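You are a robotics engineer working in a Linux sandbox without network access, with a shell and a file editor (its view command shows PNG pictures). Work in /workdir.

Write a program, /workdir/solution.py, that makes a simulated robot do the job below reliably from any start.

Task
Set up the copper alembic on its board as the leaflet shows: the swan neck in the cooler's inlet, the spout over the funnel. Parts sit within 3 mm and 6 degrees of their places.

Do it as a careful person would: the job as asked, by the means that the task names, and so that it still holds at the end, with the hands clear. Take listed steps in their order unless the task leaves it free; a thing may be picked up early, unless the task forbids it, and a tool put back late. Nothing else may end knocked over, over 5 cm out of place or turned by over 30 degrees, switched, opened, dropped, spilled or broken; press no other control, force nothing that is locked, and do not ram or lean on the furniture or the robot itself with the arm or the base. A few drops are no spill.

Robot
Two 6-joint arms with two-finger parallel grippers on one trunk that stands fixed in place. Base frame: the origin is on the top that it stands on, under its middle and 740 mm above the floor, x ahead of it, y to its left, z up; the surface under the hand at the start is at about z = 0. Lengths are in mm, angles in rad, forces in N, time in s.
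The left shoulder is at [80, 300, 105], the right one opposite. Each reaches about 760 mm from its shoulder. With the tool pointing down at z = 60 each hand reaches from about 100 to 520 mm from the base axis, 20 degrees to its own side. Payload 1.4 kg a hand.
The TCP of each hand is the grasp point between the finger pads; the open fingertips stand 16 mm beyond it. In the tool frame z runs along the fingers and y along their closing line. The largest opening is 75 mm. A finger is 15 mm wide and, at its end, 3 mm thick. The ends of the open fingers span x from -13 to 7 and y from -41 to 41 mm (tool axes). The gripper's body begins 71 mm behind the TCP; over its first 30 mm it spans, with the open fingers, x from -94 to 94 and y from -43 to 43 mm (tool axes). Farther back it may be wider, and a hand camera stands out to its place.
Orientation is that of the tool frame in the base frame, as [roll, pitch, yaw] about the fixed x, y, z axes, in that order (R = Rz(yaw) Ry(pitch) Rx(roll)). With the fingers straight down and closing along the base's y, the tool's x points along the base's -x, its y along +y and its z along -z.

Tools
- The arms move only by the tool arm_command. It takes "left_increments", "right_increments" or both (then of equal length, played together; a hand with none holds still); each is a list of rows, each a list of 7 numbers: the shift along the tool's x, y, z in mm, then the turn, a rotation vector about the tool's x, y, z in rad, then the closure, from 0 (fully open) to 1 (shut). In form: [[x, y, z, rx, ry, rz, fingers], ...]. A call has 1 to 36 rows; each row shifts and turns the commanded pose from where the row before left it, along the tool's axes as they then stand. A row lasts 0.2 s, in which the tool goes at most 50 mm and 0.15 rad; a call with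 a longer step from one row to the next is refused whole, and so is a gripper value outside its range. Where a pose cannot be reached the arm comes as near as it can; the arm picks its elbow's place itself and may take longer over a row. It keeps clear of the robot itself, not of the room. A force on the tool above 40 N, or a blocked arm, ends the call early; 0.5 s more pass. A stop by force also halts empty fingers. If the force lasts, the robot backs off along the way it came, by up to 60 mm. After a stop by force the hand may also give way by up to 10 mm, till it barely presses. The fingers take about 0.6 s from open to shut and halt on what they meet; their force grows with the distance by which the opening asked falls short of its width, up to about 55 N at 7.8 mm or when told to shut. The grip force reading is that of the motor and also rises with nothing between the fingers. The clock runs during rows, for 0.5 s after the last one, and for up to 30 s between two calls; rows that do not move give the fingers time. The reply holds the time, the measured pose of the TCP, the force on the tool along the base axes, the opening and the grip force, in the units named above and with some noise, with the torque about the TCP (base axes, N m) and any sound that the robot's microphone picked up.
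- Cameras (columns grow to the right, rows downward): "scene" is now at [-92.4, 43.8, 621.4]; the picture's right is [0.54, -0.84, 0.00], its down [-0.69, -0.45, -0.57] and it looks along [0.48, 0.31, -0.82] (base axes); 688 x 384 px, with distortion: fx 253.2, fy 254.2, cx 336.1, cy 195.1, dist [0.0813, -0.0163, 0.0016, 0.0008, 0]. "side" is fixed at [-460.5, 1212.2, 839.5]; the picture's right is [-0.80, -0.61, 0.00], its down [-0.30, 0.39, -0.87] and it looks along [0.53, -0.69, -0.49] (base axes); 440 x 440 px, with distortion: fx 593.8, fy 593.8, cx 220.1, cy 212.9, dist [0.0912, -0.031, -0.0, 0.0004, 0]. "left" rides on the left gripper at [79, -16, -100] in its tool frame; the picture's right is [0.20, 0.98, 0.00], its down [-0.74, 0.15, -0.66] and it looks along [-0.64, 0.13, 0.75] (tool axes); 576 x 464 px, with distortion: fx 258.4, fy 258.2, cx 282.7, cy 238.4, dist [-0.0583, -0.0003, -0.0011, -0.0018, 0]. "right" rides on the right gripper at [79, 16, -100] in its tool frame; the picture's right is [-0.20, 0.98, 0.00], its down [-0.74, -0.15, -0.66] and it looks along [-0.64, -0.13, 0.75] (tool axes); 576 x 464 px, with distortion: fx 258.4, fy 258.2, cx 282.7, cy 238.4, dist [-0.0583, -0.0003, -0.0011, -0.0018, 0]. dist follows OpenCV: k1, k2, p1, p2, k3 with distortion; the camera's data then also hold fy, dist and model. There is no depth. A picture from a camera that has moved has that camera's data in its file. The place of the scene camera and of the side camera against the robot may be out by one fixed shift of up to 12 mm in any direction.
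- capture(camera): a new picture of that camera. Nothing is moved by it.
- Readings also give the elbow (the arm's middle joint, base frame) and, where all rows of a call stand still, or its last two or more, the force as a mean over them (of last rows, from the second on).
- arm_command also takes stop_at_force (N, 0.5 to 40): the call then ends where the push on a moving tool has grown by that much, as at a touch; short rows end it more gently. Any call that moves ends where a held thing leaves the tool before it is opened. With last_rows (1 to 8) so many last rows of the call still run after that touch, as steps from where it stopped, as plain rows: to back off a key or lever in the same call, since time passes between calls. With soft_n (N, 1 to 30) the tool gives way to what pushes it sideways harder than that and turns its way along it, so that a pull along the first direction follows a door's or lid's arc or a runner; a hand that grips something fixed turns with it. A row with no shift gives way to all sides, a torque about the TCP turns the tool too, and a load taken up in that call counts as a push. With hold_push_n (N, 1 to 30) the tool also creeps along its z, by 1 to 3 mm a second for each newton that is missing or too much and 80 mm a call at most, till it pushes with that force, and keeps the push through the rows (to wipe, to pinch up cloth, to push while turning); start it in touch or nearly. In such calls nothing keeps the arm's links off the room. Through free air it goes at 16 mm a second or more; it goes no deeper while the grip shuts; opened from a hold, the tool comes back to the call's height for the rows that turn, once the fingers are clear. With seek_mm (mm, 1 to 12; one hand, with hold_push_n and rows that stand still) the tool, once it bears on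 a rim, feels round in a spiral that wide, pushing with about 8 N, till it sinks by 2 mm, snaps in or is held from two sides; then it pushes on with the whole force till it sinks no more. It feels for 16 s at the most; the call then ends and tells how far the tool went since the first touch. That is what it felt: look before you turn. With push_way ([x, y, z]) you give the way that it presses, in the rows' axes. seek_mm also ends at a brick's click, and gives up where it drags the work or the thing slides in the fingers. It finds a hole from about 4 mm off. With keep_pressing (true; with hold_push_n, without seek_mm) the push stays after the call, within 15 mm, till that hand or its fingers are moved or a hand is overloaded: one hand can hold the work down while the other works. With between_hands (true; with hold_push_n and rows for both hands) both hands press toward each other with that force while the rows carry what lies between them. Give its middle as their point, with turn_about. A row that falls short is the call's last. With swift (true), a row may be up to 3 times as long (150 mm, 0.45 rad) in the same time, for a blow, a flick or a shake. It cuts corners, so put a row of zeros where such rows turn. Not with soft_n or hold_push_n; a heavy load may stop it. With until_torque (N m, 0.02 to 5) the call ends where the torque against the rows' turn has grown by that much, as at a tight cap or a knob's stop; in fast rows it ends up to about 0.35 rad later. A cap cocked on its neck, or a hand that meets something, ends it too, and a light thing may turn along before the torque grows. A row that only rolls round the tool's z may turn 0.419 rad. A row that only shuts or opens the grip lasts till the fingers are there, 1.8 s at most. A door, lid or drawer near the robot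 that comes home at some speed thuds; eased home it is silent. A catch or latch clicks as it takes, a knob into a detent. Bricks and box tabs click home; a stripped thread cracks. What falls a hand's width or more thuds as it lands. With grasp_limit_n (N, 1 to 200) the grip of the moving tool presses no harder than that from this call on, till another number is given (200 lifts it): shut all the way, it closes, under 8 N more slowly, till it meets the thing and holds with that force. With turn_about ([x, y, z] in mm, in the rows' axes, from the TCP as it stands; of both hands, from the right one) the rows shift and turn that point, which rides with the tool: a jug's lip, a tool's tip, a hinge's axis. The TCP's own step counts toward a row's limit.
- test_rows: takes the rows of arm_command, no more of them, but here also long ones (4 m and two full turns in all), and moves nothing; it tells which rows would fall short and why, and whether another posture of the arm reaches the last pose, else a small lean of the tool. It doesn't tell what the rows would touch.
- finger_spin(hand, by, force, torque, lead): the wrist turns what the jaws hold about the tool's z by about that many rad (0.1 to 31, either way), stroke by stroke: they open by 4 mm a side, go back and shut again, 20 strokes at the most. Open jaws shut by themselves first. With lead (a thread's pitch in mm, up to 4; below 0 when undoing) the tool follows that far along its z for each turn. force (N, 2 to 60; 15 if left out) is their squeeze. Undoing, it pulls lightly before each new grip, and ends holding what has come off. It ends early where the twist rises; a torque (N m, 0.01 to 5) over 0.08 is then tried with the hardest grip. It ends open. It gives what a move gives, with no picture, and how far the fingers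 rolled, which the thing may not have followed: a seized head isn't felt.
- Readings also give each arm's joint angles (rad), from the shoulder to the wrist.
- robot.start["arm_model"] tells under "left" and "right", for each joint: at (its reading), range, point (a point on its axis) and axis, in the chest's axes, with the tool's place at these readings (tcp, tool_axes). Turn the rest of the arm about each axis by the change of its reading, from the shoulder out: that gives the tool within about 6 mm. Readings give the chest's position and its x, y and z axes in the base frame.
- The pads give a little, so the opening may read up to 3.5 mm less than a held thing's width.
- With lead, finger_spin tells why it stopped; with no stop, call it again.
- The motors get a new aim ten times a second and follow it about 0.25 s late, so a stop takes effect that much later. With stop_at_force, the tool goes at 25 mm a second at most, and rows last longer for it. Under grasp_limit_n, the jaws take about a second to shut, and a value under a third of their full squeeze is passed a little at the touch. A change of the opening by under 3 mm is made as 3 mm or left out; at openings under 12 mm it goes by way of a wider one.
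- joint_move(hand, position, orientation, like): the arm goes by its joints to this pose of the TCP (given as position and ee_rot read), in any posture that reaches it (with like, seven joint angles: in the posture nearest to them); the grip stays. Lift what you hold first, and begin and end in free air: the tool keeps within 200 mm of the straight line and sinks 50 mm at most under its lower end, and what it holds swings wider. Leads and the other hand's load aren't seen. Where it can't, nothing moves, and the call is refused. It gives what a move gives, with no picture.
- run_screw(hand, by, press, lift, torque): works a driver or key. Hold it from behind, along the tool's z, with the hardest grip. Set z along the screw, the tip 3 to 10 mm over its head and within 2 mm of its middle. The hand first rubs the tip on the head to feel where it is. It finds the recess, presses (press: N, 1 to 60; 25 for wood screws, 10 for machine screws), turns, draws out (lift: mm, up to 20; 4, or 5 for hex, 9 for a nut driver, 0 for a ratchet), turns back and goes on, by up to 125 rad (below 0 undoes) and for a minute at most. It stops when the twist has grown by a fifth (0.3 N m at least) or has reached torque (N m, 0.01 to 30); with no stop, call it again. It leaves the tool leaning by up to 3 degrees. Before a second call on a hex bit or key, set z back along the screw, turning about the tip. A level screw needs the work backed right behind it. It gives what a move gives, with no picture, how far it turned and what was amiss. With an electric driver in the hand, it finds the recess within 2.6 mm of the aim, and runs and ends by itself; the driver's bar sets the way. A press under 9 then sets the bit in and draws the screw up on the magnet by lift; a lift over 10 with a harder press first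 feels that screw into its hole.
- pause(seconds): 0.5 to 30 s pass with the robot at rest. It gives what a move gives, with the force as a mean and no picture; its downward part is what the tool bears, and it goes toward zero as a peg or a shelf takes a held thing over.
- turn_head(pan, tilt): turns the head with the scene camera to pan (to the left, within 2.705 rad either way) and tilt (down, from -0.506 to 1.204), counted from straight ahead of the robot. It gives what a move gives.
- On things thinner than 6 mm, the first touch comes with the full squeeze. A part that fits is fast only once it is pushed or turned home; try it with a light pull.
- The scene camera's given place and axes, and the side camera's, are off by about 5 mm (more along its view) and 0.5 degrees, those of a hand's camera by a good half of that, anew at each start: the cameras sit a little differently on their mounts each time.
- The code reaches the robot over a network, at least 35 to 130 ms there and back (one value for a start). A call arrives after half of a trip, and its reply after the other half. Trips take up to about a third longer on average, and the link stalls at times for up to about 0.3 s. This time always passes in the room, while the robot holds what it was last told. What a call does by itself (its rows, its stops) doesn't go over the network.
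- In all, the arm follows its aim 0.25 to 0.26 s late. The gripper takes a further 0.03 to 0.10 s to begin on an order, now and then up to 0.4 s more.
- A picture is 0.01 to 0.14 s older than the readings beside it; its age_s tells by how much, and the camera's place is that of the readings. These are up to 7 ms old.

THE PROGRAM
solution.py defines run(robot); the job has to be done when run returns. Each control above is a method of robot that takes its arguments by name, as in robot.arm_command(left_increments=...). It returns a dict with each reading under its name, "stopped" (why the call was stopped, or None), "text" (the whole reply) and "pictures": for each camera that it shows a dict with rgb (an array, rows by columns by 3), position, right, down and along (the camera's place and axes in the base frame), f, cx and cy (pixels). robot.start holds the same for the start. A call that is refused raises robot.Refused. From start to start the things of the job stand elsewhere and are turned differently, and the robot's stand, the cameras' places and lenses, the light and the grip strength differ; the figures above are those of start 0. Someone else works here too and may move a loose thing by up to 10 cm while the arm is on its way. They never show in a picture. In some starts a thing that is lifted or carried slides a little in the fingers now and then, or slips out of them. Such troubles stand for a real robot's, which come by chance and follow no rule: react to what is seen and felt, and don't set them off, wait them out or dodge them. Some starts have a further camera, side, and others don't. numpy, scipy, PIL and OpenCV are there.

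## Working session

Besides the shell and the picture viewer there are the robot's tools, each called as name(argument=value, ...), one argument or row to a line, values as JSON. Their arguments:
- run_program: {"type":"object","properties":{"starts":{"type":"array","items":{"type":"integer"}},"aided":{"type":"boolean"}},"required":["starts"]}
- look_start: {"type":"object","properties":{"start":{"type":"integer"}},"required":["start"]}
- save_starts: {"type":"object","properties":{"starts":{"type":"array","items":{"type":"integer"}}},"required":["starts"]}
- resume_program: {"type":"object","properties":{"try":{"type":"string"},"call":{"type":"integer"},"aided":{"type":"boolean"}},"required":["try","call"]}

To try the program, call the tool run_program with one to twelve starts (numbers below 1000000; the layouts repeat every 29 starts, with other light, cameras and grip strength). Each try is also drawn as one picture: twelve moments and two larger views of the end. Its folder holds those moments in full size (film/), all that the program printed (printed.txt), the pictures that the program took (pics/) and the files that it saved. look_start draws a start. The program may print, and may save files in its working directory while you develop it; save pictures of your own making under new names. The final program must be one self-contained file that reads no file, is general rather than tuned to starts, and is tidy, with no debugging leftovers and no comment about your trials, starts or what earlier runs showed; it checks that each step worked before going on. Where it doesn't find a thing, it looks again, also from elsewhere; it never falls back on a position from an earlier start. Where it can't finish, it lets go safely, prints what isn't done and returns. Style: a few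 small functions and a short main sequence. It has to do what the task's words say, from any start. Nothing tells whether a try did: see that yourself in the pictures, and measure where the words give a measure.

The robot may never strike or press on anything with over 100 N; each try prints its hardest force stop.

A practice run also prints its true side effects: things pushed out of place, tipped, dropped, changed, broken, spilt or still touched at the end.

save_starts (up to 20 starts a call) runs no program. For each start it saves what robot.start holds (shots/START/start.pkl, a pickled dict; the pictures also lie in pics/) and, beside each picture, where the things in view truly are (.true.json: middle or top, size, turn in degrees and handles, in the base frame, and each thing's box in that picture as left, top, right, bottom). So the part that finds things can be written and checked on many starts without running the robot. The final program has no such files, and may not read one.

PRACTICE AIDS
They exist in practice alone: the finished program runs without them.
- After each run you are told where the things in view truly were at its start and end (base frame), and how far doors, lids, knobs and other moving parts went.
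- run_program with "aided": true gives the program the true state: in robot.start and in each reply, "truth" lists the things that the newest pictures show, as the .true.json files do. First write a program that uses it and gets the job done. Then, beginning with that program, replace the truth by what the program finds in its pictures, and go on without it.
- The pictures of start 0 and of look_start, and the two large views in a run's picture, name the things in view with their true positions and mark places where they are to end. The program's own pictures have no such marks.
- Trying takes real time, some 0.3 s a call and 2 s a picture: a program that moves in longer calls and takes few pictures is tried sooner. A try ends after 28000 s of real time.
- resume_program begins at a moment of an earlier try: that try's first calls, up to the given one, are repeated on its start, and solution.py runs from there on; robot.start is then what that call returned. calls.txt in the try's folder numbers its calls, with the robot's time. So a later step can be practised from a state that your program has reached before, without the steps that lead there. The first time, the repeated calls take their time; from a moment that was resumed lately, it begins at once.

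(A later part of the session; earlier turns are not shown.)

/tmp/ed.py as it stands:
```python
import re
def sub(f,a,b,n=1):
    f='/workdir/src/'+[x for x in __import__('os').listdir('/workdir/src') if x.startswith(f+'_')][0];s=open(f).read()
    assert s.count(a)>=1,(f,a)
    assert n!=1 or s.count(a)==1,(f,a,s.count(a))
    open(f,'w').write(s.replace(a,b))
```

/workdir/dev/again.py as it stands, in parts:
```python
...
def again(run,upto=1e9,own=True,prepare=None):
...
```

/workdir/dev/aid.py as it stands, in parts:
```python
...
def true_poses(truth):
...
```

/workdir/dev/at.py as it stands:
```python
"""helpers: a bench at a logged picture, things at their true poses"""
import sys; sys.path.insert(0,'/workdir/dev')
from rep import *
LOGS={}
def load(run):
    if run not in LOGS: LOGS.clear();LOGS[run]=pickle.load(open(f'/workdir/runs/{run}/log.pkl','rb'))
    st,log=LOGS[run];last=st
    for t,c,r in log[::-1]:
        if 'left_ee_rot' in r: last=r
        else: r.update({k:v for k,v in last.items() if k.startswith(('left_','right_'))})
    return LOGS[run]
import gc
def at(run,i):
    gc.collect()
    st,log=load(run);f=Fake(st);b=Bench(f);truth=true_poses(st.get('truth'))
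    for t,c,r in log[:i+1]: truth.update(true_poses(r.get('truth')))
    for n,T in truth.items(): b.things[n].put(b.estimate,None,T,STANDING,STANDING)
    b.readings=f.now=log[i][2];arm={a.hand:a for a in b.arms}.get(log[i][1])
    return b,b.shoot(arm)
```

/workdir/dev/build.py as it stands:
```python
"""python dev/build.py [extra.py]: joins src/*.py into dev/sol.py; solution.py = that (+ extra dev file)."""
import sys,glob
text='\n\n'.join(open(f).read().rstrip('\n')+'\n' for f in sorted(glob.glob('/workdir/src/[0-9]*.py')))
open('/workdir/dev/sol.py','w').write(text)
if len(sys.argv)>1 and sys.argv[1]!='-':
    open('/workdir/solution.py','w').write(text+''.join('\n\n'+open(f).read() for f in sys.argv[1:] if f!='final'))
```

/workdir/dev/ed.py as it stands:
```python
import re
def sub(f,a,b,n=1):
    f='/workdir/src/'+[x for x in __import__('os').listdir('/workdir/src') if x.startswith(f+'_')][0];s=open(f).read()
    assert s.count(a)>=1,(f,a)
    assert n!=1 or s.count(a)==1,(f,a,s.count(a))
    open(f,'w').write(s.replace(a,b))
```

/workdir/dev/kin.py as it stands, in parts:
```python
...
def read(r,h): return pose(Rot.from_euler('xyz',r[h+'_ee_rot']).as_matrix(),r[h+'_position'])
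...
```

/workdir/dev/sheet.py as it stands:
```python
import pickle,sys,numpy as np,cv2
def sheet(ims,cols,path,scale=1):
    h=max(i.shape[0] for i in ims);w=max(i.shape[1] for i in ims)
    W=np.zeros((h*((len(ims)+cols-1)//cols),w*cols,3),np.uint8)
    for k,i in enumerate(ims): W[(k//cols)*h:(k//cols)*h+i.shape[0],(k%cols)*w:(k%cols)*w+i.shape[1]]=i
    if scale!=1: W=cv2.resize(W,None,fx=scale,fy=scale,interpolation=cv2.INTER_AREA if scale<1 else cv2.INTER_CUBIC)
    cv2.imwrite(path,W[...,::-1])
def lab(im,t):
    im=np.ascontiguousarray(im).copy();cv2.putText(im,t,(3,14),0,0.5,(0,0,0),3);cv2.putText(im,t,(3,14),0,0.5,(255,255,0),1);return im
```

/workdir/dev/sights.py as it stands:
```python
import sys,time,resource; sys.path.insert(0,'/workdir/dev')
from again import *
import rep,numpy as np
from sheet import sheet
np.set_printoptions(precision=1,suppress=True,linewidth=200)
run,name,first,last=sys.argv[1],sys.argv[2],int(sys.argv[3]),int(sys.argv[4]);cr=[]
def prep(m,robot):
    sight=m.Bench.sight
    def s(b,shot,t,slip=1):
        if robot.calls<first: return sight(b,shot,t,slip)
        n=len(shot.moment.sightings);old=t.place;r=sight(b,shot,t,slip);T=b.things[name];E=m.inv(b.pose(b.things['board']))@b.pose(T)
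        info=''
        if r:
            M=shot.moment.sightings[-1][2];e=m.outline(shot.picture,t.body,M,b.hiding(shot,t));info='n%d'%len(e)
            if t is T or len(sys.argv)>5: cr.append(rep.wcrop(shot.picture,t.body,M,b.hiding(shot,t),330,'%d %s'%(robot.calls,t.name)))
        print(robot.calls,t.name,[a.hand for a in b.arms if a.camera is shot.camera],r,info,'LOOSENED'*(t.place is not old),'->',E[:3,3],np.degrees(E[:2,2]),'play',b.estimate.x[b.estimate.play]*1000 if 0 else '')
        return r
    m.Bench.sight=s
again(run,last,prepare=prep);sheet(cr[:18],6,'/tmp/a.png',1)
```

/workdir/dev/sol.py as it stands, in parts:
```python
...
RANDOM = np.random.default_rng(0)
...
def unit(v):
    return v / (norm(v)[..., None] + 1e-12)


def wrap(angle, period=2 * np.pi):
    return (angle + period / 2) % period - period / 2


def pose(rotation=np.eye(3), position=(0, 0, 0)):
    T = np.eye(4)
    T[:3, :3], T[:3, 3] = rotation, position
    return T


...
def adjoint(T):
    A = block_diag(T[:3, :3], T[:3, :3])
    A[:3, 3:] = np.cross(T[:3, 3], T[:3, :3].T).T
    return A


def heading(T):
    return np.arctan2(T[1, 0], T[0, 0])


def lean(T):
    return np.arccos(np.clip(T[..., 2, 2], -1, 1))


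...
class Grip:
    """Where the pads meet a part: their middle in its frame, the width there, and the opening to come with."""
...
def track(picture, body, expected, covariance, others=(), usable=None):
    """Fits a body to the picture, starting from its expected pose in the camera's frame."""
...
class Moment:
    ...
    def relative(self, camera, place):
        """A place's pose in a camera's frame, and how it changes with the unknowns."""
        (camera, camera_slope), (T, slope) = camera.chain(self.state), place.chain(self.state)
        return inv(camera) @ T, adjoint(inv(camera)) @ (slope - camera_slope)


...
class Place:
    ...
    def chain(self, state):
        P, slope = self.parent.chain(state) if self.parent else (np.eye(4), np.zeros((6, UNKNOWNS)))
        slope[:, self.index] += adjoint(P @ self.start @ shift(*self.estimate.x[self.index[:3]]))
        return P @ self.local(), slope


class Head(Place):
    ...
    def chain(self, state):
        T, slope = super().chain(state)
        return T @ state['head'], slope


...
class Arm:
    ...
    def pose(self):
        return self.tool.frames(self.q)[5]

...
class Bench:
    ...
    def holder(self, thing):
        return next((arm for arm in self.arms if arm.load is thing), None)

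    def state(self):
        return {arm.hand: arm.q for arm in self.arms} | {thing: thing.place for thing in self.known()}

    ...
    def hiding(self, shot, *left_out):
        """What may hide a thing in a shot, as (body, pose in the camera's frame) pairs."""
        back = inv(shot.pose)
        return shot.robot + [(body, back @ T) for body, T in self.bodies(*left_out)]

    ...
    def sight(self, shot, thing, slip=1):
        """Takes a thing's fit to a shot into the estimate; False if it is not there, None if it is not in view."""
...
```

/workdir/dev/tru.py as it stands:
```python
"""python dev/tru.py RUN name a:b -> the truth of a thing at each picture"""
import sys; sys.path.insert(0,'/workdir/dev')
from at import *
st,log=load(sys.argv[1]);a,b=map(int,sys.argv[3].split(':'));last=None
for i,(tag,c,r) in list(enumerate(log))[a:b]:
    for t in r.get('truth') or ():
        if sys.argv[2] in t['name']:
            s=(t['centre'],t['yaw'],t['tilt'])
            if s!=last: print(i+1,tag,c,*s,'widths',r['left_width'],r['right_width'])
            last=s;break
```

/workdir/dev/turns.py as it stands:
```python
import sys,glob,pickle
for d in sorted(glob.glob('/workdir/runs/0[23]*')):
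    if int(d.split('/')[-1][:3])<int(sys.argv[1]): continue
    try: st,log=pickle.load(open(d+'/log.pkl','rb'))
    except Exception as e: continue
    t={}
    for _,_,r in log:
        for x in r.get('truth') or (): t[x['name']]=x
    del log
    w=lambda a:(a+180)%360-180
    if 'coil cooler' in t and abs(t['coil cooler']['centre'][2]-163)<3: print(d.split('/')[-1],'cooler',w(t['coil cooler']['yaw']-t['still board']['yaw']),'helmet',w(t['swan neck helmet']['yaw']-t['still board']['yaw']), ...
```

View /tmp/a.png

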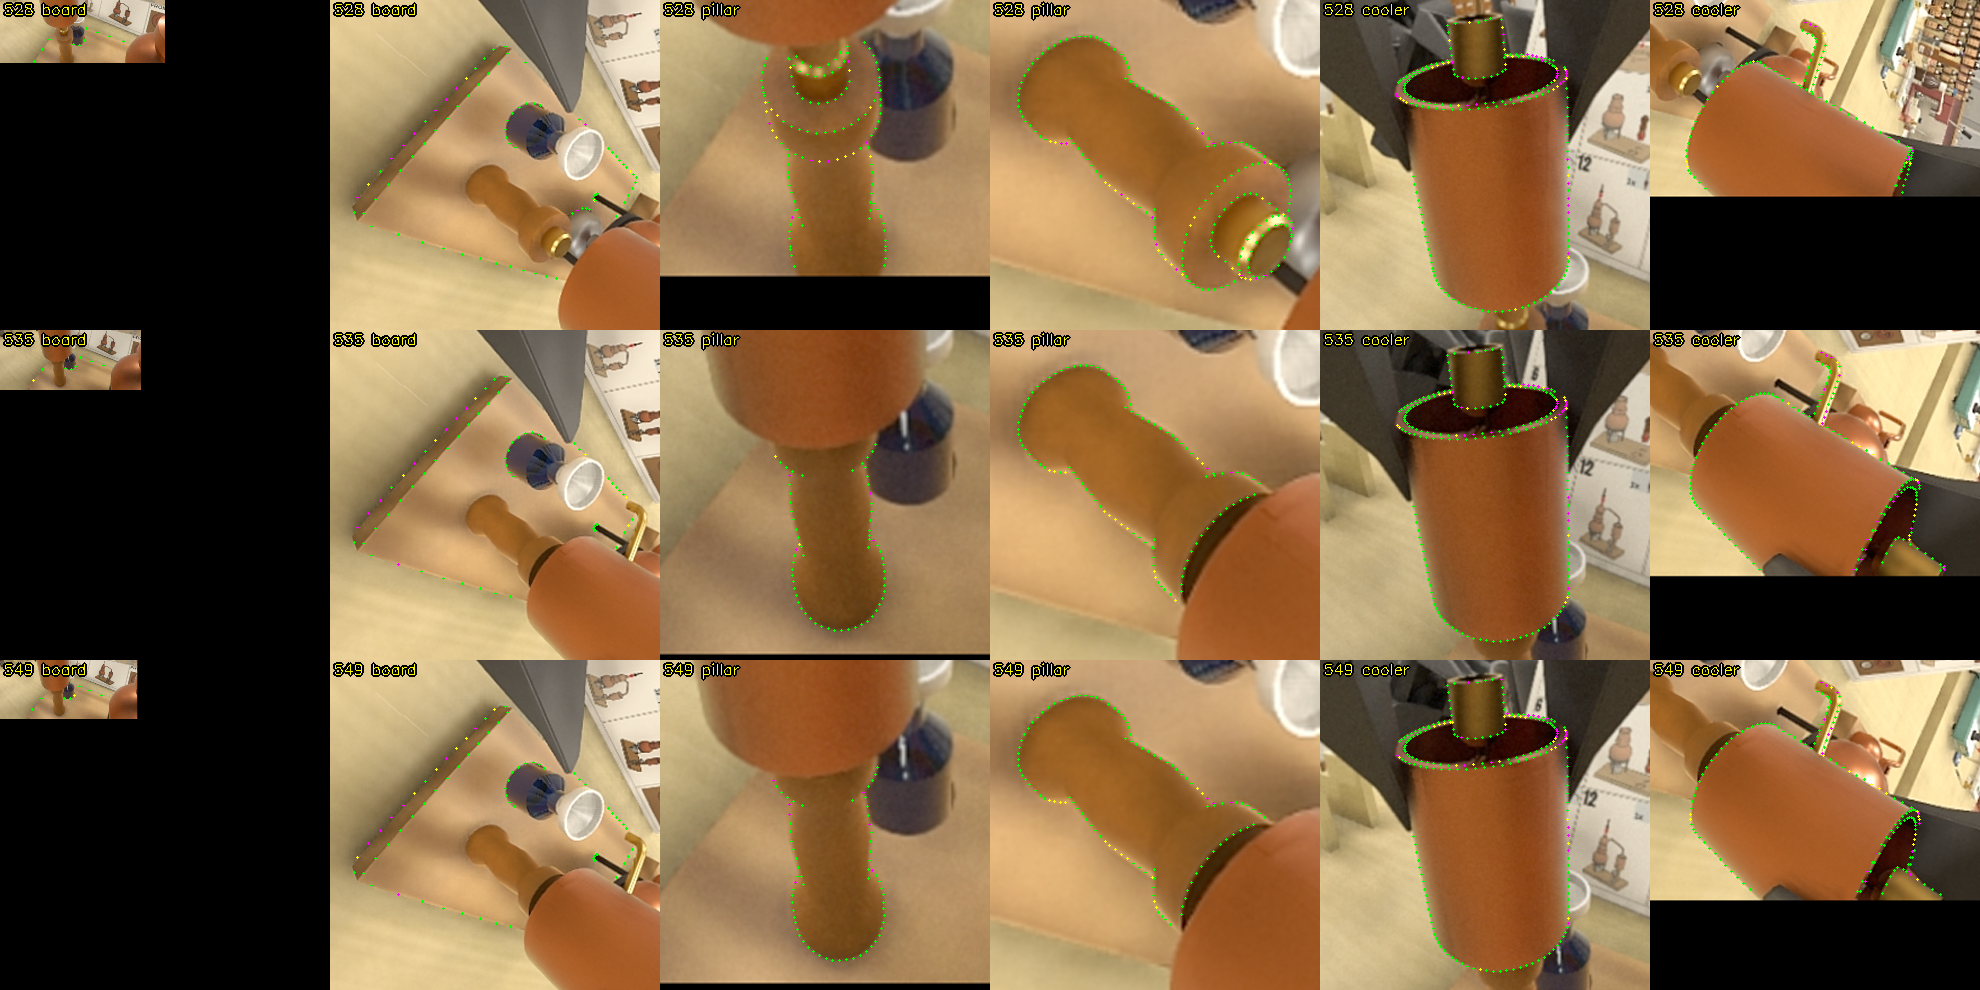

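```bash
cd /workdir && python - <<'E'
import sys; sys.path.insert(0,'dev')
from ed import sub
sub('03',"""    mirrors: bool = False ""","""    blind: tuple = ()               # directions from which its turn does not show
    mirrors: bool = False """)
sub('03',"holds=(Grip(0, 40, 58),), twins=60)","holds=(Grip(0, 40, 58),), twins=60, blind=[(1, 0, 0)])")
sub('11',"""        own_way = unit(self.arm.camera.chain(self.bench.state())[0][:3, 3] - points.mean(0))
""","""        own_way = unit(self.arm.camera.chain(self.bench.state())[0][:3, 3] - points.mean(0))
        useless = [own_way] + [T[:3, :3] @ way for way in self.thing.kind.blind]
""")
sub('11',"/ 2, [own_way], [self","/ 2, useless, [self")
sub('08',"""        swing = adjoint(expected @ thing.pivot) * thing.wander * slip
""","""        swing = np.c_[adjoint(expected @ thing.pivot) * thing.wander * slip, adjoint(expected)[:, 5] * .04 * (thing.kind.twins > 2)]
""")
sub('12',"max(lean(error), abs(turn)) < .08","lean(error) < .09 and abs(turn) < .06")
E
python dev/build.py
cat > dev/turn3.py <<'E'
import sys; sys.path.insert(0,'/workdir/dev')
from again import *
import numpy as np
np.set_printoptions(precision=1,suppress=True,linewidth=200)
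run=sys.argv[1];names=sys.argv[2].split(',')
st,log=pickle.load(open(f'/workdir/runs/{run}/log.pkl','rb'));TRU=[r.get('truth') for _,_,r in log];del log
def prep(m,robot):
    exec(open('/workdir/dev/aid.py').read().split('class Spy')[0],m.__dict__)
    truth={};sight=m.Bench.sight
    def s(b,shot,thing,slip=1):
        if thing.name not in names or not (b.holder(thing) or thing.place.parent): return sight(b,shot,thing,slip)
        name=thing.name
        for t in TRU[:robot.k]: truth.update(m.true_poses(t))
        st=m.RANDOM.bit_generator.state;out=[]
        for roll in (0,.04,.07):
            expected, slope = shot.moment.relative(shot.camera, thing)
            cov = slope @ b.estimate.covariance @ slope.T
            swing=np.c_[m.adjoint(expected @ thing.pivot) * thing.wander * (.3 if b.holder(thing) else 1), m.adjoint(expected)[:, 5] * roll]
            mt=m.track(shot.picture, thing.body, expected, 2 * cov + swing @ swing.T, b.hiding(shot, thing))
            out.append('%d q%.2f %.1f'%(mt.count,mt.quality,np.degrees(m.wrap(m.heading(shot.pose@mt.T)-m.heading(truth[name]),2*np.pi/thing.kind.symmetry))))
        m.RANDOM.bit_generator.state=st
        r=sight(b,shot,thing,slip)
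        print(name,robot.calls,robot.k,'held' if b.holder(thing) else '',out,flush=True)
        return r
    m.Bench.sight=s
again(run,int(sys.argv[3]),prepare=prep)
E
export OMP_NUM_THREADS=1 OPENBLAS_NUM_THREADS=1; ulimit -v 1900000; (timeout 560 python dev/turn3.py 034_start201 cooler,tripod 670 > /tmp/o1 2>&1 & timeout 560 python dev/turn3.py 034_start222 cooler,tripod 570 > /tmp/o2 2>&1; wait); cat /tmp/o1 /tmp/o2
```

```text
burner: the burner is not seen
burner: stopped in row 5 (left hand): the held thing left the tool; the commanded pose is now the measured one
burner: the burner is not seen
tripod 192 59 held ['479 q0.72 0.2', '479 q0.72 0.2', '479 q0.72 0.2']
tripod 199 61 held ['471 q0.70 -0.8', '476 q0.71 -0.8', '477 q0.71 -0.8']
tripod 199 61 held ['359 q0.75 -0.7', '357 q0.75 -0.7', '360 q0.75 -0.7']
tripod 207 63 held ['469 q0.70 -0.6', '474 q0.70 -0.6', '476 q0.70 -0.6']
tripod 207 63 held ['340 q0.76 -0.5', '341 q0.76 -0.5', '342 q0.76 -0.5']
tripod 215 65 held ['454 q0.68 -0.8', '457 q0.68 -0.8', '460 q0.68 -0.8']
tripod 215 65 held ['312 q0.75 -0.8', '313 q0.75 -0.8', '313 q0.75 -0.8']
tripod 223 67  ['427 q0.66 -0.5', '427 q0.66 -0.5', '427 q0.66 -0.5']
tripod 223 67  ['336 q0.75 -0.4', '337 q0.75 -0.4', '337 q0.75 -0.4']
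tripod 247 75  ['97 q0.64 -0.3', '97 q0.65 -0.2', '97 q0.64 -0.1']
tripod 247 75  ['253 q0.74 -0.4', '252 q0.74 -0.4', '254 q0.74 -0.4']
tripod 257 77  ['118 q0.63 -0.5', '118 q0.62 -0.4', '119 q0.63 -0.4']
tripod 257 77  ['177 q0.72 -0.5', '177 q0.71 -0.4', '177 q0.72 -0.5']
tripod 265 79  ['120 q0.65 -0.2', '120 q0.65 -0.2', '119 q0.65 -0.1']
tripod 265 79  ['141 q0.80 -0.5', '140 q0.80 -0.5', '140 q0.80 -0.6']
tripod 271 81  ['104 q0.66 -0.3', '104 q0.65 -0.2', '104 q0.65 0.2']
tripod 271 81  ['139 q0.79 -0.5', '140 q0.79 -0.5', '139 q0.79 -0.5']
cooler 640 161 held ['439 q0.53 0.7', '440 q0.53 0.7', '440 q0.53 0.7']
cooler 646 163 held ['429 q0.52 3.9', '433 q0.55 1.3', '435 q0.55 1.3']
cooler 646 163 held ['119 q0.55 3.6', '122 q0.56 2.5', '123 q0.56 1.8']
cooler 652 165 held ['440 q0.53 4.0', '438 q0.56 1.3', '436 q0.56 1.3']
cooler 652 165 held ['98 q0.55 3.7', '100 q0.55 2.4', '104 q0.56 2.8']
cooler 660 167 held ['433 q0.54 3.8', '431 q0.56 1.0', '436 q0.55 1.0']
cooler 660 167 held ['97 q0.54 3.5', '96 q0.55 2.7', '95 q0.56 2.6']
cooler 664 169  ['435 q0.53 0.7', '435 q0.53 0.7', '435 q0.53 0.7']
cooler 664 169  ['124 q0.55 1.3', '123 q0.56 1.3', '122 q0.56 1.2']
end 670
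tripod 118 35 held ['495 q0.71 -0.2', '495 q0.71 -0.2', '495 q0.71 -0.2']
tripod 124 37 held ['484 q0.73 -0.7', '490 q0.73 -0.7', '495 q0.72 -0.7']
tripod 124 37 held ['277 q0.82 -0.6', '278 q0.82 -0.6', '278 q0.82 -0.6']
tripod 138 39 held ['492 q0.71 -0.1', '488 q0.71 -0.1', '492 q0.72 -0.1']
tripod 138 39 held ['256 q0.78 -0.0', '257 q0.78 -0.0', '256 q0.78 -0.0']
tripod 146 41 held ['475 q0.71 -0.1', '476 q0.71 -0.1', '477 q0.70 -0.2']
tripod 146 41 held ['240 q0.80 -0.1', '239 q0.80 -0.1', '239 q0.80 -0.1']
tripod 158 43  ['446 q0.68 -0.2', '446 q0.68 -0.2', '446 q0.68 -0.2']
tripod 158 43  ['251 q0.78 -0.2', '251 q0.78 -0.2', '251 q0.78 -0.2']
tripod 185 51  ['60 q0.78 -0.2', '61 q0.78 -0.2', '60 q0.78 -0.2']
tripod 185 51  ['174 q0.73 -0.0', '174 q0.73 0.0', '176 q0.73 0.0']
tripod 199 53  ['72 q0.69 -0.1', '72 q0.69 -0.1', '72 q0.69 -0.1']
tripod 199 53  ['133 q0.72 0.0', '132 q0.73 -0.0', '133 q0.73 0.0']
tripod 206 55  ['101 q0.71 -0.4', '103 q0.71 -0.4', '103 q0.71 -0.4']
tripod 206 55  ['113 q0.79 -0.1', '112 q0.79 -0.1', '115 q0.80 -0.1']
tripod 210 57  ['34 q0.63 -0.0', '35 q0.63 -0.0', '35 q0.62 -0.1']
tripod 210 57  ['113 q0.78 0.2', '112 q0.78 0.2', '113 q0.78 0.2']
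cooler 522 139 held ['303 q0.59 -0.8', '304 q0.58 -1.1', '303 q0.59 0.2']
cooler 528 141 held ['306 q0.59 0.1', '308 q0.59 -0.7', '301 q0.59 1.0']
cooler 528 141 held ['182 q0.63 -1.9', '181 q0.64 -2.3', '180 q0.63 -2.3']
cooler 535 143 held ['302 q0.60 -2.1', '300 q0.60 -1.8', '303 q0.60 -3.5']
cooler 535 143 held ['211 q0.64 -2.0', '213 q0.63 -1.8', '218 q0.62 -3.8']
cooler 549 145 held ['306 q0.62 -1.8', '301 q0.62 -1.4', '303 q0.61 -1.8']
cooler 549 145 held ['216 q0.64 -1.6', '215 q0.65 -1.5', '214 q0.65 -1.6']
cooler 555 147 held ['300 q0.60 -1.8', '300 q0.60 -1.4', '302 q0.60 -2.6']
cooler 555 147 held ['255 q0.61 -2.2', '254 q0.61 -2.5', '251 q0.61 -2.6']
cooler 563 149  ['328 q0.62 -4.0', '328 q0.62 -4.3', '333 q0.61 -4.4']
cooler 563 149  ['251 q0.66 -2.9', '253 q0.67 -2.8', '250 q0.66 -2.7']
end 570
```

```bash
cd /workdir && python dev/build.py dev/watch.py
```

```text
(no output)
```

run_program(
  starts=[203,204,205,206,207,208],
  aided=true,
)

```text
start 203: the program ran to its end; ended at 1202 s after 783 calls; force stops 0; side effects: none; picture: runs/035_start203/film.png
truly, at the start (base frame, mm): still board middle [298.0, 186.0, 12.0], turned 143.0 degrees; spirit burner middle [119.0, 429.0, 26.0], turned -21.0 degrees; burner tripod middle [276.0, 440.0, 40.0], turned 126.0 degrees; copper pot middle [155.0, 590.0, 46.0], turned 11.0 degrees; herb sieve middle [342.0, 607.0, 21.0], turned 42.0 degrees; herb column middle [494.0, 528.0, 31.0], turned -95.0 degrees; cooler pillar middle [446.0, -122.0, 84.0], turned -88.0 degrees; receiver bottle middle [297.0, -243.0, 30.0], turned 92.0 degrees; small funnel middle [150.0, -36.0, 42.0], turned -69.0 degrees; coil cooler middle [305.0, -73.0, 50.0], turned 23.0 degrees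; swan neck helmet middle [470.0, -76.0, 52.0], turned -63.0 degrees; still thermometer middle [171.0, -92.0, 58.0], turned -69.0 degrees; leaflet middle [605.0, 228.0, 133.0], turned -88.0 degrees; helmet rest middle [444.0, -67.0, 20.0], turned -88.0 degrees; glass rest middle [160.0, -64.0, 20.0], turned -69.0 degrees; stepped side middle [430.0, 715.0, 92.0], turned 180.0 degrees
truly, at the end (base frame, mm): still board middle [298.0, 186.0, 12.0], turned 143.0 degrees; spirit burner middle [341.0, 127.0, 41.0], turned 23.0 degrees; burner tripod middle [341.0, 128.0, 51.0], turned 23.0 degrees; copper pot middle [341.0, 128.0, 129.0], turned -90.0 degrees; herb sieve middle [342.0, 127.0, 180.0], turned -5.0 degrees; herb column middle [341.0, 127.0, 197.0], turned -151.0 degrees; cooler pillar middle [226.0, 215.0, 67.0], turned -43.0 degrees; receiver bottle middle [261.0, 262.0, 45.0], turned 52.0 degrees; small funnel middle [261.0, 261.0, 77.0], turned 42.0 degrees; coil cooler middle [236.0, 227.0, 163.0], turned 141.0 degrees; swan neck helmet middle [294.0, 162.0, 240.0], turned 143.0 degrees; still thermometer middle [341.0, 126.0, 298.0], turned -26.0 degrees
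burner: the tripod is not seen
burner: the tripod is not seen
The alembic is set up.
calls 783 pics 186 1099s cpu 283 341 MB

start 204: the program ran to its end; ended at 984 s after 648 calls; force stops 0; side effects: none; picture: runs/035_start204/film.png
truly, at the start (base frame, mm): still board middle [214.0, 87.0, 12.0], turned 89.0 degrees; spirit burner middle [205.0, 308.0, 26.0], turned 4.0 degrees; burner tripod middle [325.0, 335.0, 40.0], turned -87.0 degrees; copper pot middle [167.0, 438.0, 46.0], turned -138.0 degrees; herb sieve middle [328.0, 504.0, 21.0], turned -28.0 degrees; herb column middle [429.0, 301.0, 31.0], turned -8.0 degrees; cooler pillar middle [350.0, -200.0, 84.0], turned -119.0 degrees; receiver bottle middle [351.0, 17.0, 30.0], turned 15.0 degrees; small funnel middle [195.0, -116.0, 42.0], turned -103.0 degrees; coil cooler middle [439.0, -356.0, 50.0], turned -63.0 degrees; swan neck helmet middle [592.0, -168.0, 30.0], turned -18.0 degrees; still thermometer middle [182.0, -174.0, 58.0], turned -103.0 degrees; helmet rest middle [377.0, -152.0, 20.0], turned -119.0 degrees; leaflet middle [589.0, 120.0, 133.0], turned -90.0 degrees; glass rest middle [188.0, -145.0, 20.0], turned -103.0 degrees; stepped side middle [430.0, 615.0, 92.0], turned 180.0 degrees
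truly, at the end (base frame, mm): still board middle [214.0, 87.0, 12.0], turned 89.0 degrees; spirit burner middle [192.0, 17.0, 41.0], turned 112.0 degrees; burner tripod middle [193.0, 17.0, 51.0], turned -151.0 degrees; copper pot middle [193.0, 18.0, 129.0], turned 90.0 degrees; herb sieve middle [193.0, 17.0, 180.0], turned -129.0 degrees; herb column middle [193.0, 17.0, 197.0], turned -71.0 degrees; cooler pillar middle [195.0, 163.0, 67.0], turned -91.0 degrees; receiver bottle middle [252.0, 162.0, 45.0], turned 50.0 degrees; small funnel middle [252.0, 162.0, 77.0], turned -62.0 degrees; coil cooler middle [211.0, 162.0, 163.0], turned 90.0 degrees; swan neck helmet middle [194.0, 77.0, 240.0], turned 89.0 degrees; still thermometer middle [193.0, 17.0, 298.0], turned -126.0 degrees
The alembic is set up.
calls 648 pics 165 958s cpu 224 310 MB

start 205: the program ran to its end; ended at 1044 s after 608 calls; force stops 0; side effects: none; picture: runs/035_start205/film.png
truly, at the start (base frame, mm): still board middle [239.0, 234.0, 12.0], turned -102.0 degrees; spirit burner middle [259.0, 486.0, 26.0], turned 16.0 degrees; burner tripod middle [399.0, 470.0, 40.0], turned 14.0 degrees; copper pot middle [135.0, 593.0, 46.0], turned -90.0 degrees; herb sieve middle [173.0, 433.0, 21.0], turned 76.0 degrees; herb column middle [528.0, 502.0, 31.0], turned 129.0 degrees; cooler pillar middle [438.0, -130.0, 84.0], turned -91.0 degrees; receiver bottle middle [385.0, 172.0, 30.0], turned -54.0 degrees; small funnel middle [136.0, -3.0, 42.0], turned -103.0 degrees; coil cooler middle [289.0, -185.0, 50.0], turned -147.0 degrees; swan neck helmet middle [464.0, -85.0, 52.0], turned -66.0 degrees; still thermometer middle [122.0, -61.0, 58.0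], turned -103.0 degrees; essence phial middle [245.0, 715.0, 38.0], turned -90.0 degrees; essence phial middle [307.0, 715.0, 38.0], turned -90.0 degrees; essence phial middle [245.0, 775.0, 38.0], turned -90.0 degrees; essence phial middle [307.0, 775.0, 38.0], turned -90.0 degrees
truly, at the end (base frame, mm): still board middle [239.0, 234.0, 12.0], turned -102.0 degrees; spirit burner middle [273.0, 299.0, 41.0], turned -76.0 degrees; burner tripod middle [273.0, 299.0, 51.0], turned 18.0 degrees; copper pot middle [273.0, 299.0, 129.0], turned -170.0 degrees; herb sieve middle [273.0, 298.0, 180.0], turned 94.0 degrees; herb column middle [274.0, 300.0, 197.0], turned 106.0 degrees; cooler pillar middle [242.0, 157.0, 67.0], turned -40.0 degrees; receiver bottle middle [188.0, 169.0, 45.0], turned -107.0 degrees; small funnel middle [187.0, 168.0, 77.0], turned -41.0 degrees; coil cooler middle [226.0, 161.0, 163.0], turned -102.0 degrees; swan neck helmet middle [261.0, 240.0, 240.0], turned -102.0 degrees; still thermometer middle [274.0, 298.0, 298.0], turned 9.0 degrees
The alembic is set up.
calls 608 pics 160 1024s cpu 275 331 MB

start 206: the program ran to its end; ended at 1101 s after 724 calls; force stops 0; side effects: none; picture: runs/035_start206/film.png
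truly, at the start (base frame, mm): still board middle [309.0, -115.0, 12.0], turned -92.0 degrees; spirit burner middle [141.0, -157.0, 26.0], turned -40.0 degrees; burner tripod middle [286.0, 153.0, 40.0], turned 9.0 degrees; copper pot middle [152.0, 188.0, 46.0], turned -81.0 degrees; herb sieve middle [424.0, 148.0, 21.0], turned -97.0 degrees; herb column middle [607.0, 135.0, 31.0], turned 106.0 degrees; cooler pillar middle [380.0, -465.0, 84.0], turned -109.0 degrees; receiver bottle middle [132.0, -16.0, 30.0], turned 177.0 degrees; small funnel middle [254.0, -303.0, 42.0], turned -83.0 degrees; coil cooler middle [268.0, -464.0, 50.0], turned 175.0 degrees; swan neck helmet middle [533.0, -490.0, 30.0], turned -80.0 degrees; still thermometer middle [261.0, -363.0, 58.0], turned -83.0 degrees; helmet rest middle [398.0, -413.0, 20.0], turned -109.0 degrees; glass rest middle [258.0, -333.0, 20.0], turned -83.0 degrees; stepped side middle [430.0, 415.0, 92.0], turned 180.0 degrees; stepped side middle [495.0, 415.0, 92.0], turned 180.0 degrees
truly, at the end (base frame, mm): still board middle [309.0, -115.0, 12.0], turned -92.0 degrees; spirit burner middle [331.0, -46.0, 41.0], turned 89.0 degrees; burner tripod middle [332.0, -46.0, 51.0], turned 28.0 degrees; copper pot middle [331.0, -46.0, 129.0], turned -122.0 degrees; herb sieve middle [332.0, -46.0, 180.0], turned -129.0 degrees; herb column middle [332.0, -46.0, 197.0], turned 111.0 degrees; cooler pillar middle [326.0, -191.0, 67.0], turned -61.0 degrees; receiver bottle middle [269.0, -190.0, 45.0], turned 115.0 degrees; small funnel middle [270.0, -189.0, 77.0], turned -33.0 degrees; coil cooler middle [309.0, -191.0, 163.0], turned -91.0 degrees; swan neck helmet middle [329.0, -105.0, 240.0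], turned -92.0 degrees; still thermometer middle [331.0, -46.0, 298.0], turned 10.0 degrees; glass rest middle [257.0, -333.0, 20.0], turned -83.0 degrees; stepped side middle [430.0, 415.0, 92.0], turned 180.0 degrees
burner: the burner is not seen
The alembic is set up.
calls 724 pics 182 1047s cpu 286 337 MB

start 207: the program ran to its end; ended at 1307 s after 767 calls; force stops 0; side effects: none; picture: runs/035_start207/film.png
truly, at the start (base frame, mm): still board middle [391.0, -235.0, 12.0], turned 90.0 degrees; spirit burner middle [135.0, 110.0, 26.0], turned -119.0 degrees; burner tripod middle [280.0, -21.0, 40.0], turned -90.0 degrees; copper pot middle [256.0, 191.0, 46.0], turned 16.0 degrees; herb sieve middle [412.0, 72.0, 21.0], turned -23.0 degrees; herb column middle [389.0, -21.0, 31.0], turned 109.0 degrees; cooler pillar middle [397.0, -522.0, 84.0], turned -92.0 degrees; receiver bottle middle [164.0, -306.0, 30.0], turned -99.0 degrees; small funnel middle [249.0, -460.0, 42.0], turned -81.0 degrees; coil cooler middle [225.0, -154.0, 50.0], turned -148.0 degrees; swan neck helmet middle [367.0, -660.0, 30.0], turned -144.0 degrees; still thermometer middle [259.0, -520.0, 58.0], turned -81.0 degrees; stepped side middle [430.0, 315.0, 92.0], turned 180.0 degrees; essence phial middle [369.0, 315.0, 38.0], turned -90.0 degrees; stepped side middle [495.0, 315.0, 92.0], turned 180.0 degrees; essence phial middle [307.0, 315.0, 38.0], turned -90.0 degrees
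truly, at the end (base frame, mm): still board middle [390.0, -235.0, 12.0], turned 90.0 degrees; spirit burner middle [370.0, -304.0, 41.0], turned 123.0 degrees; burner tripod middle [371.0, -304.0, 51.0], turned -150.0 degrees; copper pot middle [370.0, -304.0, 129.0], turned -55.0 degrees; herb column middle [370.0, -304.0, 197.0], turned 70.0 degrees; cooler pillar middle [370.0, -160.0, 67.0], turned -34.0 degrees; receiver bottle middle [428.0, -160.0, 45.0], turned -121.0 degrees; small funnel middle [428.0, -160.0, 77.0], turned -18.0 degrees; coil cooler middle [386.0, -158.0, 163.0], turned 94.0 degrees; swan neck helmet middle [370.0, -244.0, 240.0], turned 89.0 degrees; still thermometer middle [369.0, -304.0, 298.0], turned -25.0 degrees; stepped side middle [430.0, 315.0, 92.0], turned 180.0 degrees; essence phial middle [307.0, 315.0, 38.0], turned -90.0 degrees; essence phial middle [369.0, 315.0, 38.0], turned -90.0 degrees; essence phial middle [307.0, 375.0, 38.0], turned -90.0 degrees; essence phial middle [245.0, 315.0, 38.0], turned -90.0 degrees
burner: the burner is not seen
   [637 put helmet] heard: thud | stopped in row 23 (right hand): the held thing left the tool; the commanded pose is now the measured one
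helmet: stopped in row 23 (right hand): the held thing left the tool; the commanded pose is now the measured one
The alembic is set up.
calls 767 pics 209 1288s cpu 408 444 MB

start 208: the program ran to its end; ended at 1012 s after 688 calls; force stops 0; side effects: none; picture: runs/035_start208/film.png
truly, at the start (base frame, mm): still board middle [329.0, 95.0, 12.0], turned -90.0 degrees; spirit burner middle [155.0, 112.0, 26.0], turned -58.0 degrees; burner tripod middle [252.0, 312.0, 40.0], turned -82.0 degrees; copper pot middle [127.0, 495.0, 46.0], turned 14.0 degrees; herb sieve middle [338.0, 440.0, 21.0], turned 139.0 degrees; herb column middle [453.0, 435.0, 31.0], turned 91.0 degrees; cooler pillar middle [387.0, -216.0, 84.0], turned -110.0 degrees; receiver bottle middle [370.0, -297.0, 30.0], turned 157.0 degrees; small funnel middle [140.0, -95.0, 42.0], turned -85.0 degrees; coil cooler middle [147.0, 2.0, 50.0], turned -177.0 degrees; swan neck helmet middle [227.0, -317.0, 30.0], turned -114.0 degrees; still thermometer middle [146.0, -155.0, 58.0], turned -85.0 degrees; helmet rest middle [406.0, -165.0, 20.0], turned -110.0 degrees; leaflet middle [614.0, 90.0, 133.0], turned -91.0 degrees; stepped side middle [430.0, 615.0, 92.0], turned 180.0 degrees; stepped side middle [495.0, 615.0, 92.0], turned 180.0 degrees
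truly, at the end (base frame, mm): still board middle [329.0, 95.0, 12.0], turned -90.0 degrees; spirit burner middle [348.0, 165.0, 41.0], turned -159.0 degrees; burner tripod middle [349.0, 166.0, 51.0], turned -90.0 degrees; copper pot middle [349.0, 167.0, 129.0], turned -107.0 degrees; herb column middle [350.0, 166.0, 197.0], turned 63.0 degrees; cooler pillar middle [348.0, 20.0, 67.0], turned -71.0 degrees; receiver bottle middle [291.0, 21.0, 45.0], turned 136.0 degrees; small funnel middle [291.0, 20.0, 77.0], turned -41.0 degrees; coil cooler middle [333.0, 21.0, 163.0], turned -91.0 degrees; swan neck helmet middle [350.0, 105.0, 240.0], turned -90.0 degrees; still thermometer middle [349.0, 166.0, 298.0], turned -19.0 degrees
tripod: the tripod is not seen
The alembic is set up.
calls 688 pics 168 994s cpu 249 327 MB
```

```bash
cd /workdir; python dev/tru.py 035_start207 coil 0:300 | tail -22; grep -A70 "put cooler" runs/035_start207/trace.txt | grep -v weak| head -40; grep -B3 -A12 "recover" runs/035_start203/trace.txt | head -60
```

```text
1 survey scene [225.0, -154.0, 50.0] -148.0 0 widths 75.0 75.0
155 take cooler right [222.0, -156.0, 70.0] -148.0 1 widths 75.0 56.8
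156 put cooler right [385.0, -161.0, 212.0] 93.0 1 widths 75.0 56.8
158 put cooler right [386.0, -158.0, 179.0] 94.0 1 widths 75.0 56.8
160 put cooler right [386.0, -157.0, 164.0] 94.0 1 widths 75.0 56.8
162 put cooler right [386.0, -158.0, 163.0] 94.0 0 widths 75.0 72.5
-- put cooler call 589 pic 155
   plan merit 0.90 False
   side 3.14 height 48.91 2
   side 0.06 height 15.83 2
   side 0.45 height 1.08 2
   release side 0.05 height 0.84 force [-0.4, -0.6, -1.6]
   DONE cooler est [-0.1 -0.6 -0.2 -1.1  0.3] true [ 75.9  20.8 113. ] 1046s unknowns 314
-- take helmet call 621 pic 164
   plan right merit 0.43 tilt 28 Grip(y=0, z=70, width=21, opening=44, merit=1.0, roll=0.0) True
-- put helmet call 635 pic 169
   plan merit 0.44 True
-- recover stopped in row 23 (right hand): the held thing left the tool; the commanded pose is now the measured one call 637 pic 169
-- seek helmet call 645 pic 172
   guess 122 [275.4  74.6  39.6  24.4] on None
-- take helmet call 647 pic 173
   plan left merit 0.30 tilt 80 Grip(y=0, z=24, width=57, opening=75.0, merit=1.0, roll=0.0) True
-- handover helmet call 661 pic 178
   plan merit 0.37 [351.8  69.  360.3]
-- take helmet call 663 pic 179
   plan right merit 0.00 tilt 42 Grip(y=0, z=70, width=21, opening=44, merit=1.0, roll=0.0) False
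-- put helmet call 682 pic 187
   plan merit 0.92 False
   side 2.99 height 54.03 2
   side 0.79 height 17.74 2
   side 1.25 height 0.99 2
   release side 0.10 height 0.28 force [-1.3, -0.9, -0.1]
   DONE helmet est [-0.5  0.1  1.2  0.1 -0.2] true [-70.  21. 214.] 1237s unknowns 350
-- take thermometer call 716 pic 196
   plan right merit 0.77 tilt 53 Grip(y=0, z=68, width=7.4, opening=40, merit=1.0, roll=0.0) False
-- put thermometer call 731 pic 201
   plan merit 0.87 False
   side 3.12 height 68.37 2
   side 0.29 height 35.91 2
   side 0.08 height 1.83 2
   release side 0.23 height 0.69 force [1.7, 1.4, 2.1]
   DONE thermometer est [-0.1  0.1  0.1 -0.1  0.8] true [-69.  21. 248.] 1288s unknowns 368
-- take burner call 34 pic 13
   plan left merit 0.53 tilt 7 Grip(y=0, z=28, width=50, opening=70, merit=1.0, roll=0.0) False
      weak tripod 33 0.28 slip 1 pic 14
-- recover the tripod is not seen call 38 pic 14
-- seek tripod call 45 pic 17
   guess 133 [278.5 443.4   0.    6.3] on None
-- take burner call 47 pic 18
   plan left merit 0.51 tilt 14 Grip(y=0, z=28, width=50, opening=70, merit=1.0, roll=0.0) False
      weak tripod 77 0.21 slip 1 pic 19
-- recover the tripod is not seen call 51 pic 19
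-- seek tripod call 58 pic 22
   guess 85 [295.3 509.3   0.    7.6] on None
-- take burner call 60 pic 23
   plan left merit 0.53 tilt 21 Grip(y=0, z=28, width=50, opening=70, merit=1.0, roll=0.0) False
-- put burner call 78 pic 28
   plan merit 0.67 False
      weak burner 145 0.55 slip 5 pic 30
   side 6.32 height 38.90 2
      weak burner 141 0.59 slip 5 pic 32
   side 1.09 height 11.48 2
      weak burner 141 0.60 slip 5 pic 34
   side 0.19 height 12.91 2
```

```bash
cd /workdir && export OMP_NUM_THREADS=1 OPENBLAS_NUM_THREADS=1; ulimit -v 1900000; (timeout 570 python dev/turn2.py 035_start207 cooler 622 > /tmp/o1 2>&1 & timeout 570 python dev/sights.py 035_start207 cooler 570 622 > /tmp/o2 2>&1; wait); cat /tmp/o1; grep cooler /tmp/o2
```

```text
32 12  ['233 q0.55 0.1', '233 q0.56 0.2', '233 q0.56 0.2'] est err -0.2 [0.52 3.64 5.13 5.67 3.85 4.25 3.14]
32 12  ['161 q0.63 -2.5', '161 q0.64 -3.1', '165 q0.64 6.2'] est err -0.2 [-0. -0. -0. -0. -0. -0. -0.]
32 12  ['152 q0.56 -0.4', '153 q0.56 -0.4', '152 q0.57 0.1'] est err -0.2 [-0. -0. -0. -0. -0. -0. -0.]
32 12  ['226 q0.48 -0.8', '226 q0.48 -0.7', '227 q0.48 -0.8'] est err -0.5 [2.11 2.03 2.73 2.44 2.84 2.23 4.32]
burner: the burner is not seen
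580 152  ['255 q0.47 -5.5', '255 q0.47 -5.1', '254 q0.50 -4.1'] est err -0.5 [-0. -0. -0. -0. -0. -0. -0.]
582 153  ['297 q0.48 -10.1', '296 q0.51 -4.6', '294 q0.52 6.5'] est err -0.5 [-0. -0. -0. -0. -0. -0. -0.]
584 154  ['343 q0.54 5.1', '343 q0.54 5.2', '340 q0.54 -3.5'] est err -4.4 [-0. -0. -0. -0. -0. -0. -0.]
589 155 held ['314 q0.50 -3.0', '315 q0.50 -2.8', '313 q0.50 -2.8'] est err -4.2 [-0. -0. -0. -0. -0. -0. -0.]
595 157 held ['319 q0.54 -3.8', '321 q0.53 -3.6', '316 q0.53 -3.7'] est err -3.6 [-0. -0. -0. -0. -0. -0. -0.]
595 157 held ['75 q0.50 -4.8', '81 q0.53 -7.1', '83 q0.54 -6.9'] est err -3.9 [5.87 6.78 6.01 5.94 4.03 4.45 4.26]
602 159 held ['324 q0.52 -3.7', '316 q0.52 -4.2', '317 q0.52 -3.2'] est err -3.9 [-0. -0. -0. -0. -0. -0. -0.]
602 159 held ['72 q0.53 -4.1', '72 q0.53 -4.2', '68 q0.58 -4.3'] est err -3.9 [0.27 4.31 4.76 5.47 5.53 4.44 4.4 ]
609 161 held ['317 q0.51 -4.1', '320 q0.50 -3.6', '318 q0.50 -2.9'] est err -3.8 [-0. -0. -0. -0. -0. -0. -0.]
609 161 held ['68 q0.47 -3.8', '70 q0.48 -4.4', '69 q0.53 -4.4'] est err -3.7 [0.56 4.98 5.32 5.6  4.92 4.43 4.22]
617 163  ['330 q0.51 -0.8', '331 q0.51 -7.6', '328 q0.51 -3.2'] est err -6.7 [-0. -0. -0. -0. -0. -0. -0.]
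617 163  ['91 q0.44 -3.7', '95 q0.48 -4.3', '95 q0.50 3.5'] est err -5.4 [-0.23 -0.27  4.37  5.04  5.22  5.01  4.88]
end 622
580 cooler ['right'] True n251  -> [ 66.4 157.2   0. ] [-0. -0.] play 
582 cooler ['right'] True n292  -> [ 66.3 157.2   0. ] [-0. -0.] play 
584 cooler ['right'] True n339 LOOSENED -> [ 66.8 156.9   0. ] [-0. -0.] play 
589 cooler ['right'] True n316  -> [ 65.4 159.9  20.2] [ 0.1 -0.6] play 
595 cooler ['right'] True n322  -> [ 72.1  21.  162.1] [-0.  -0.2] play 
595 cooler ['left'] True n78  -> [ 72.1  21.2 162.3] [-0.  -0.2] play 
602 cooler ['right'] True n320  -> [ 75.   19.8 129.1] [0.1 0.1] play 
602 cooler ['left'] True n69  -> [ 75.   20.  129.2] [0.1 0.1] play 
609 cooler ['right'] True n320  -> [ 75.3  20.3 114.4] [ 0.1 -0.2] play 
609 cooler ['left'] True n67  -> [ 75.3  20.4 114.5] [ 0.1 -0.2] play 
617 cooler ['right'] True n328  -> [ 75.   19.4 113.3] [0.4 1.2] play 
617 cooler ['left'] True n89  -> [ 74.9  19.5 113.2] [0.4 1.1] play 
```

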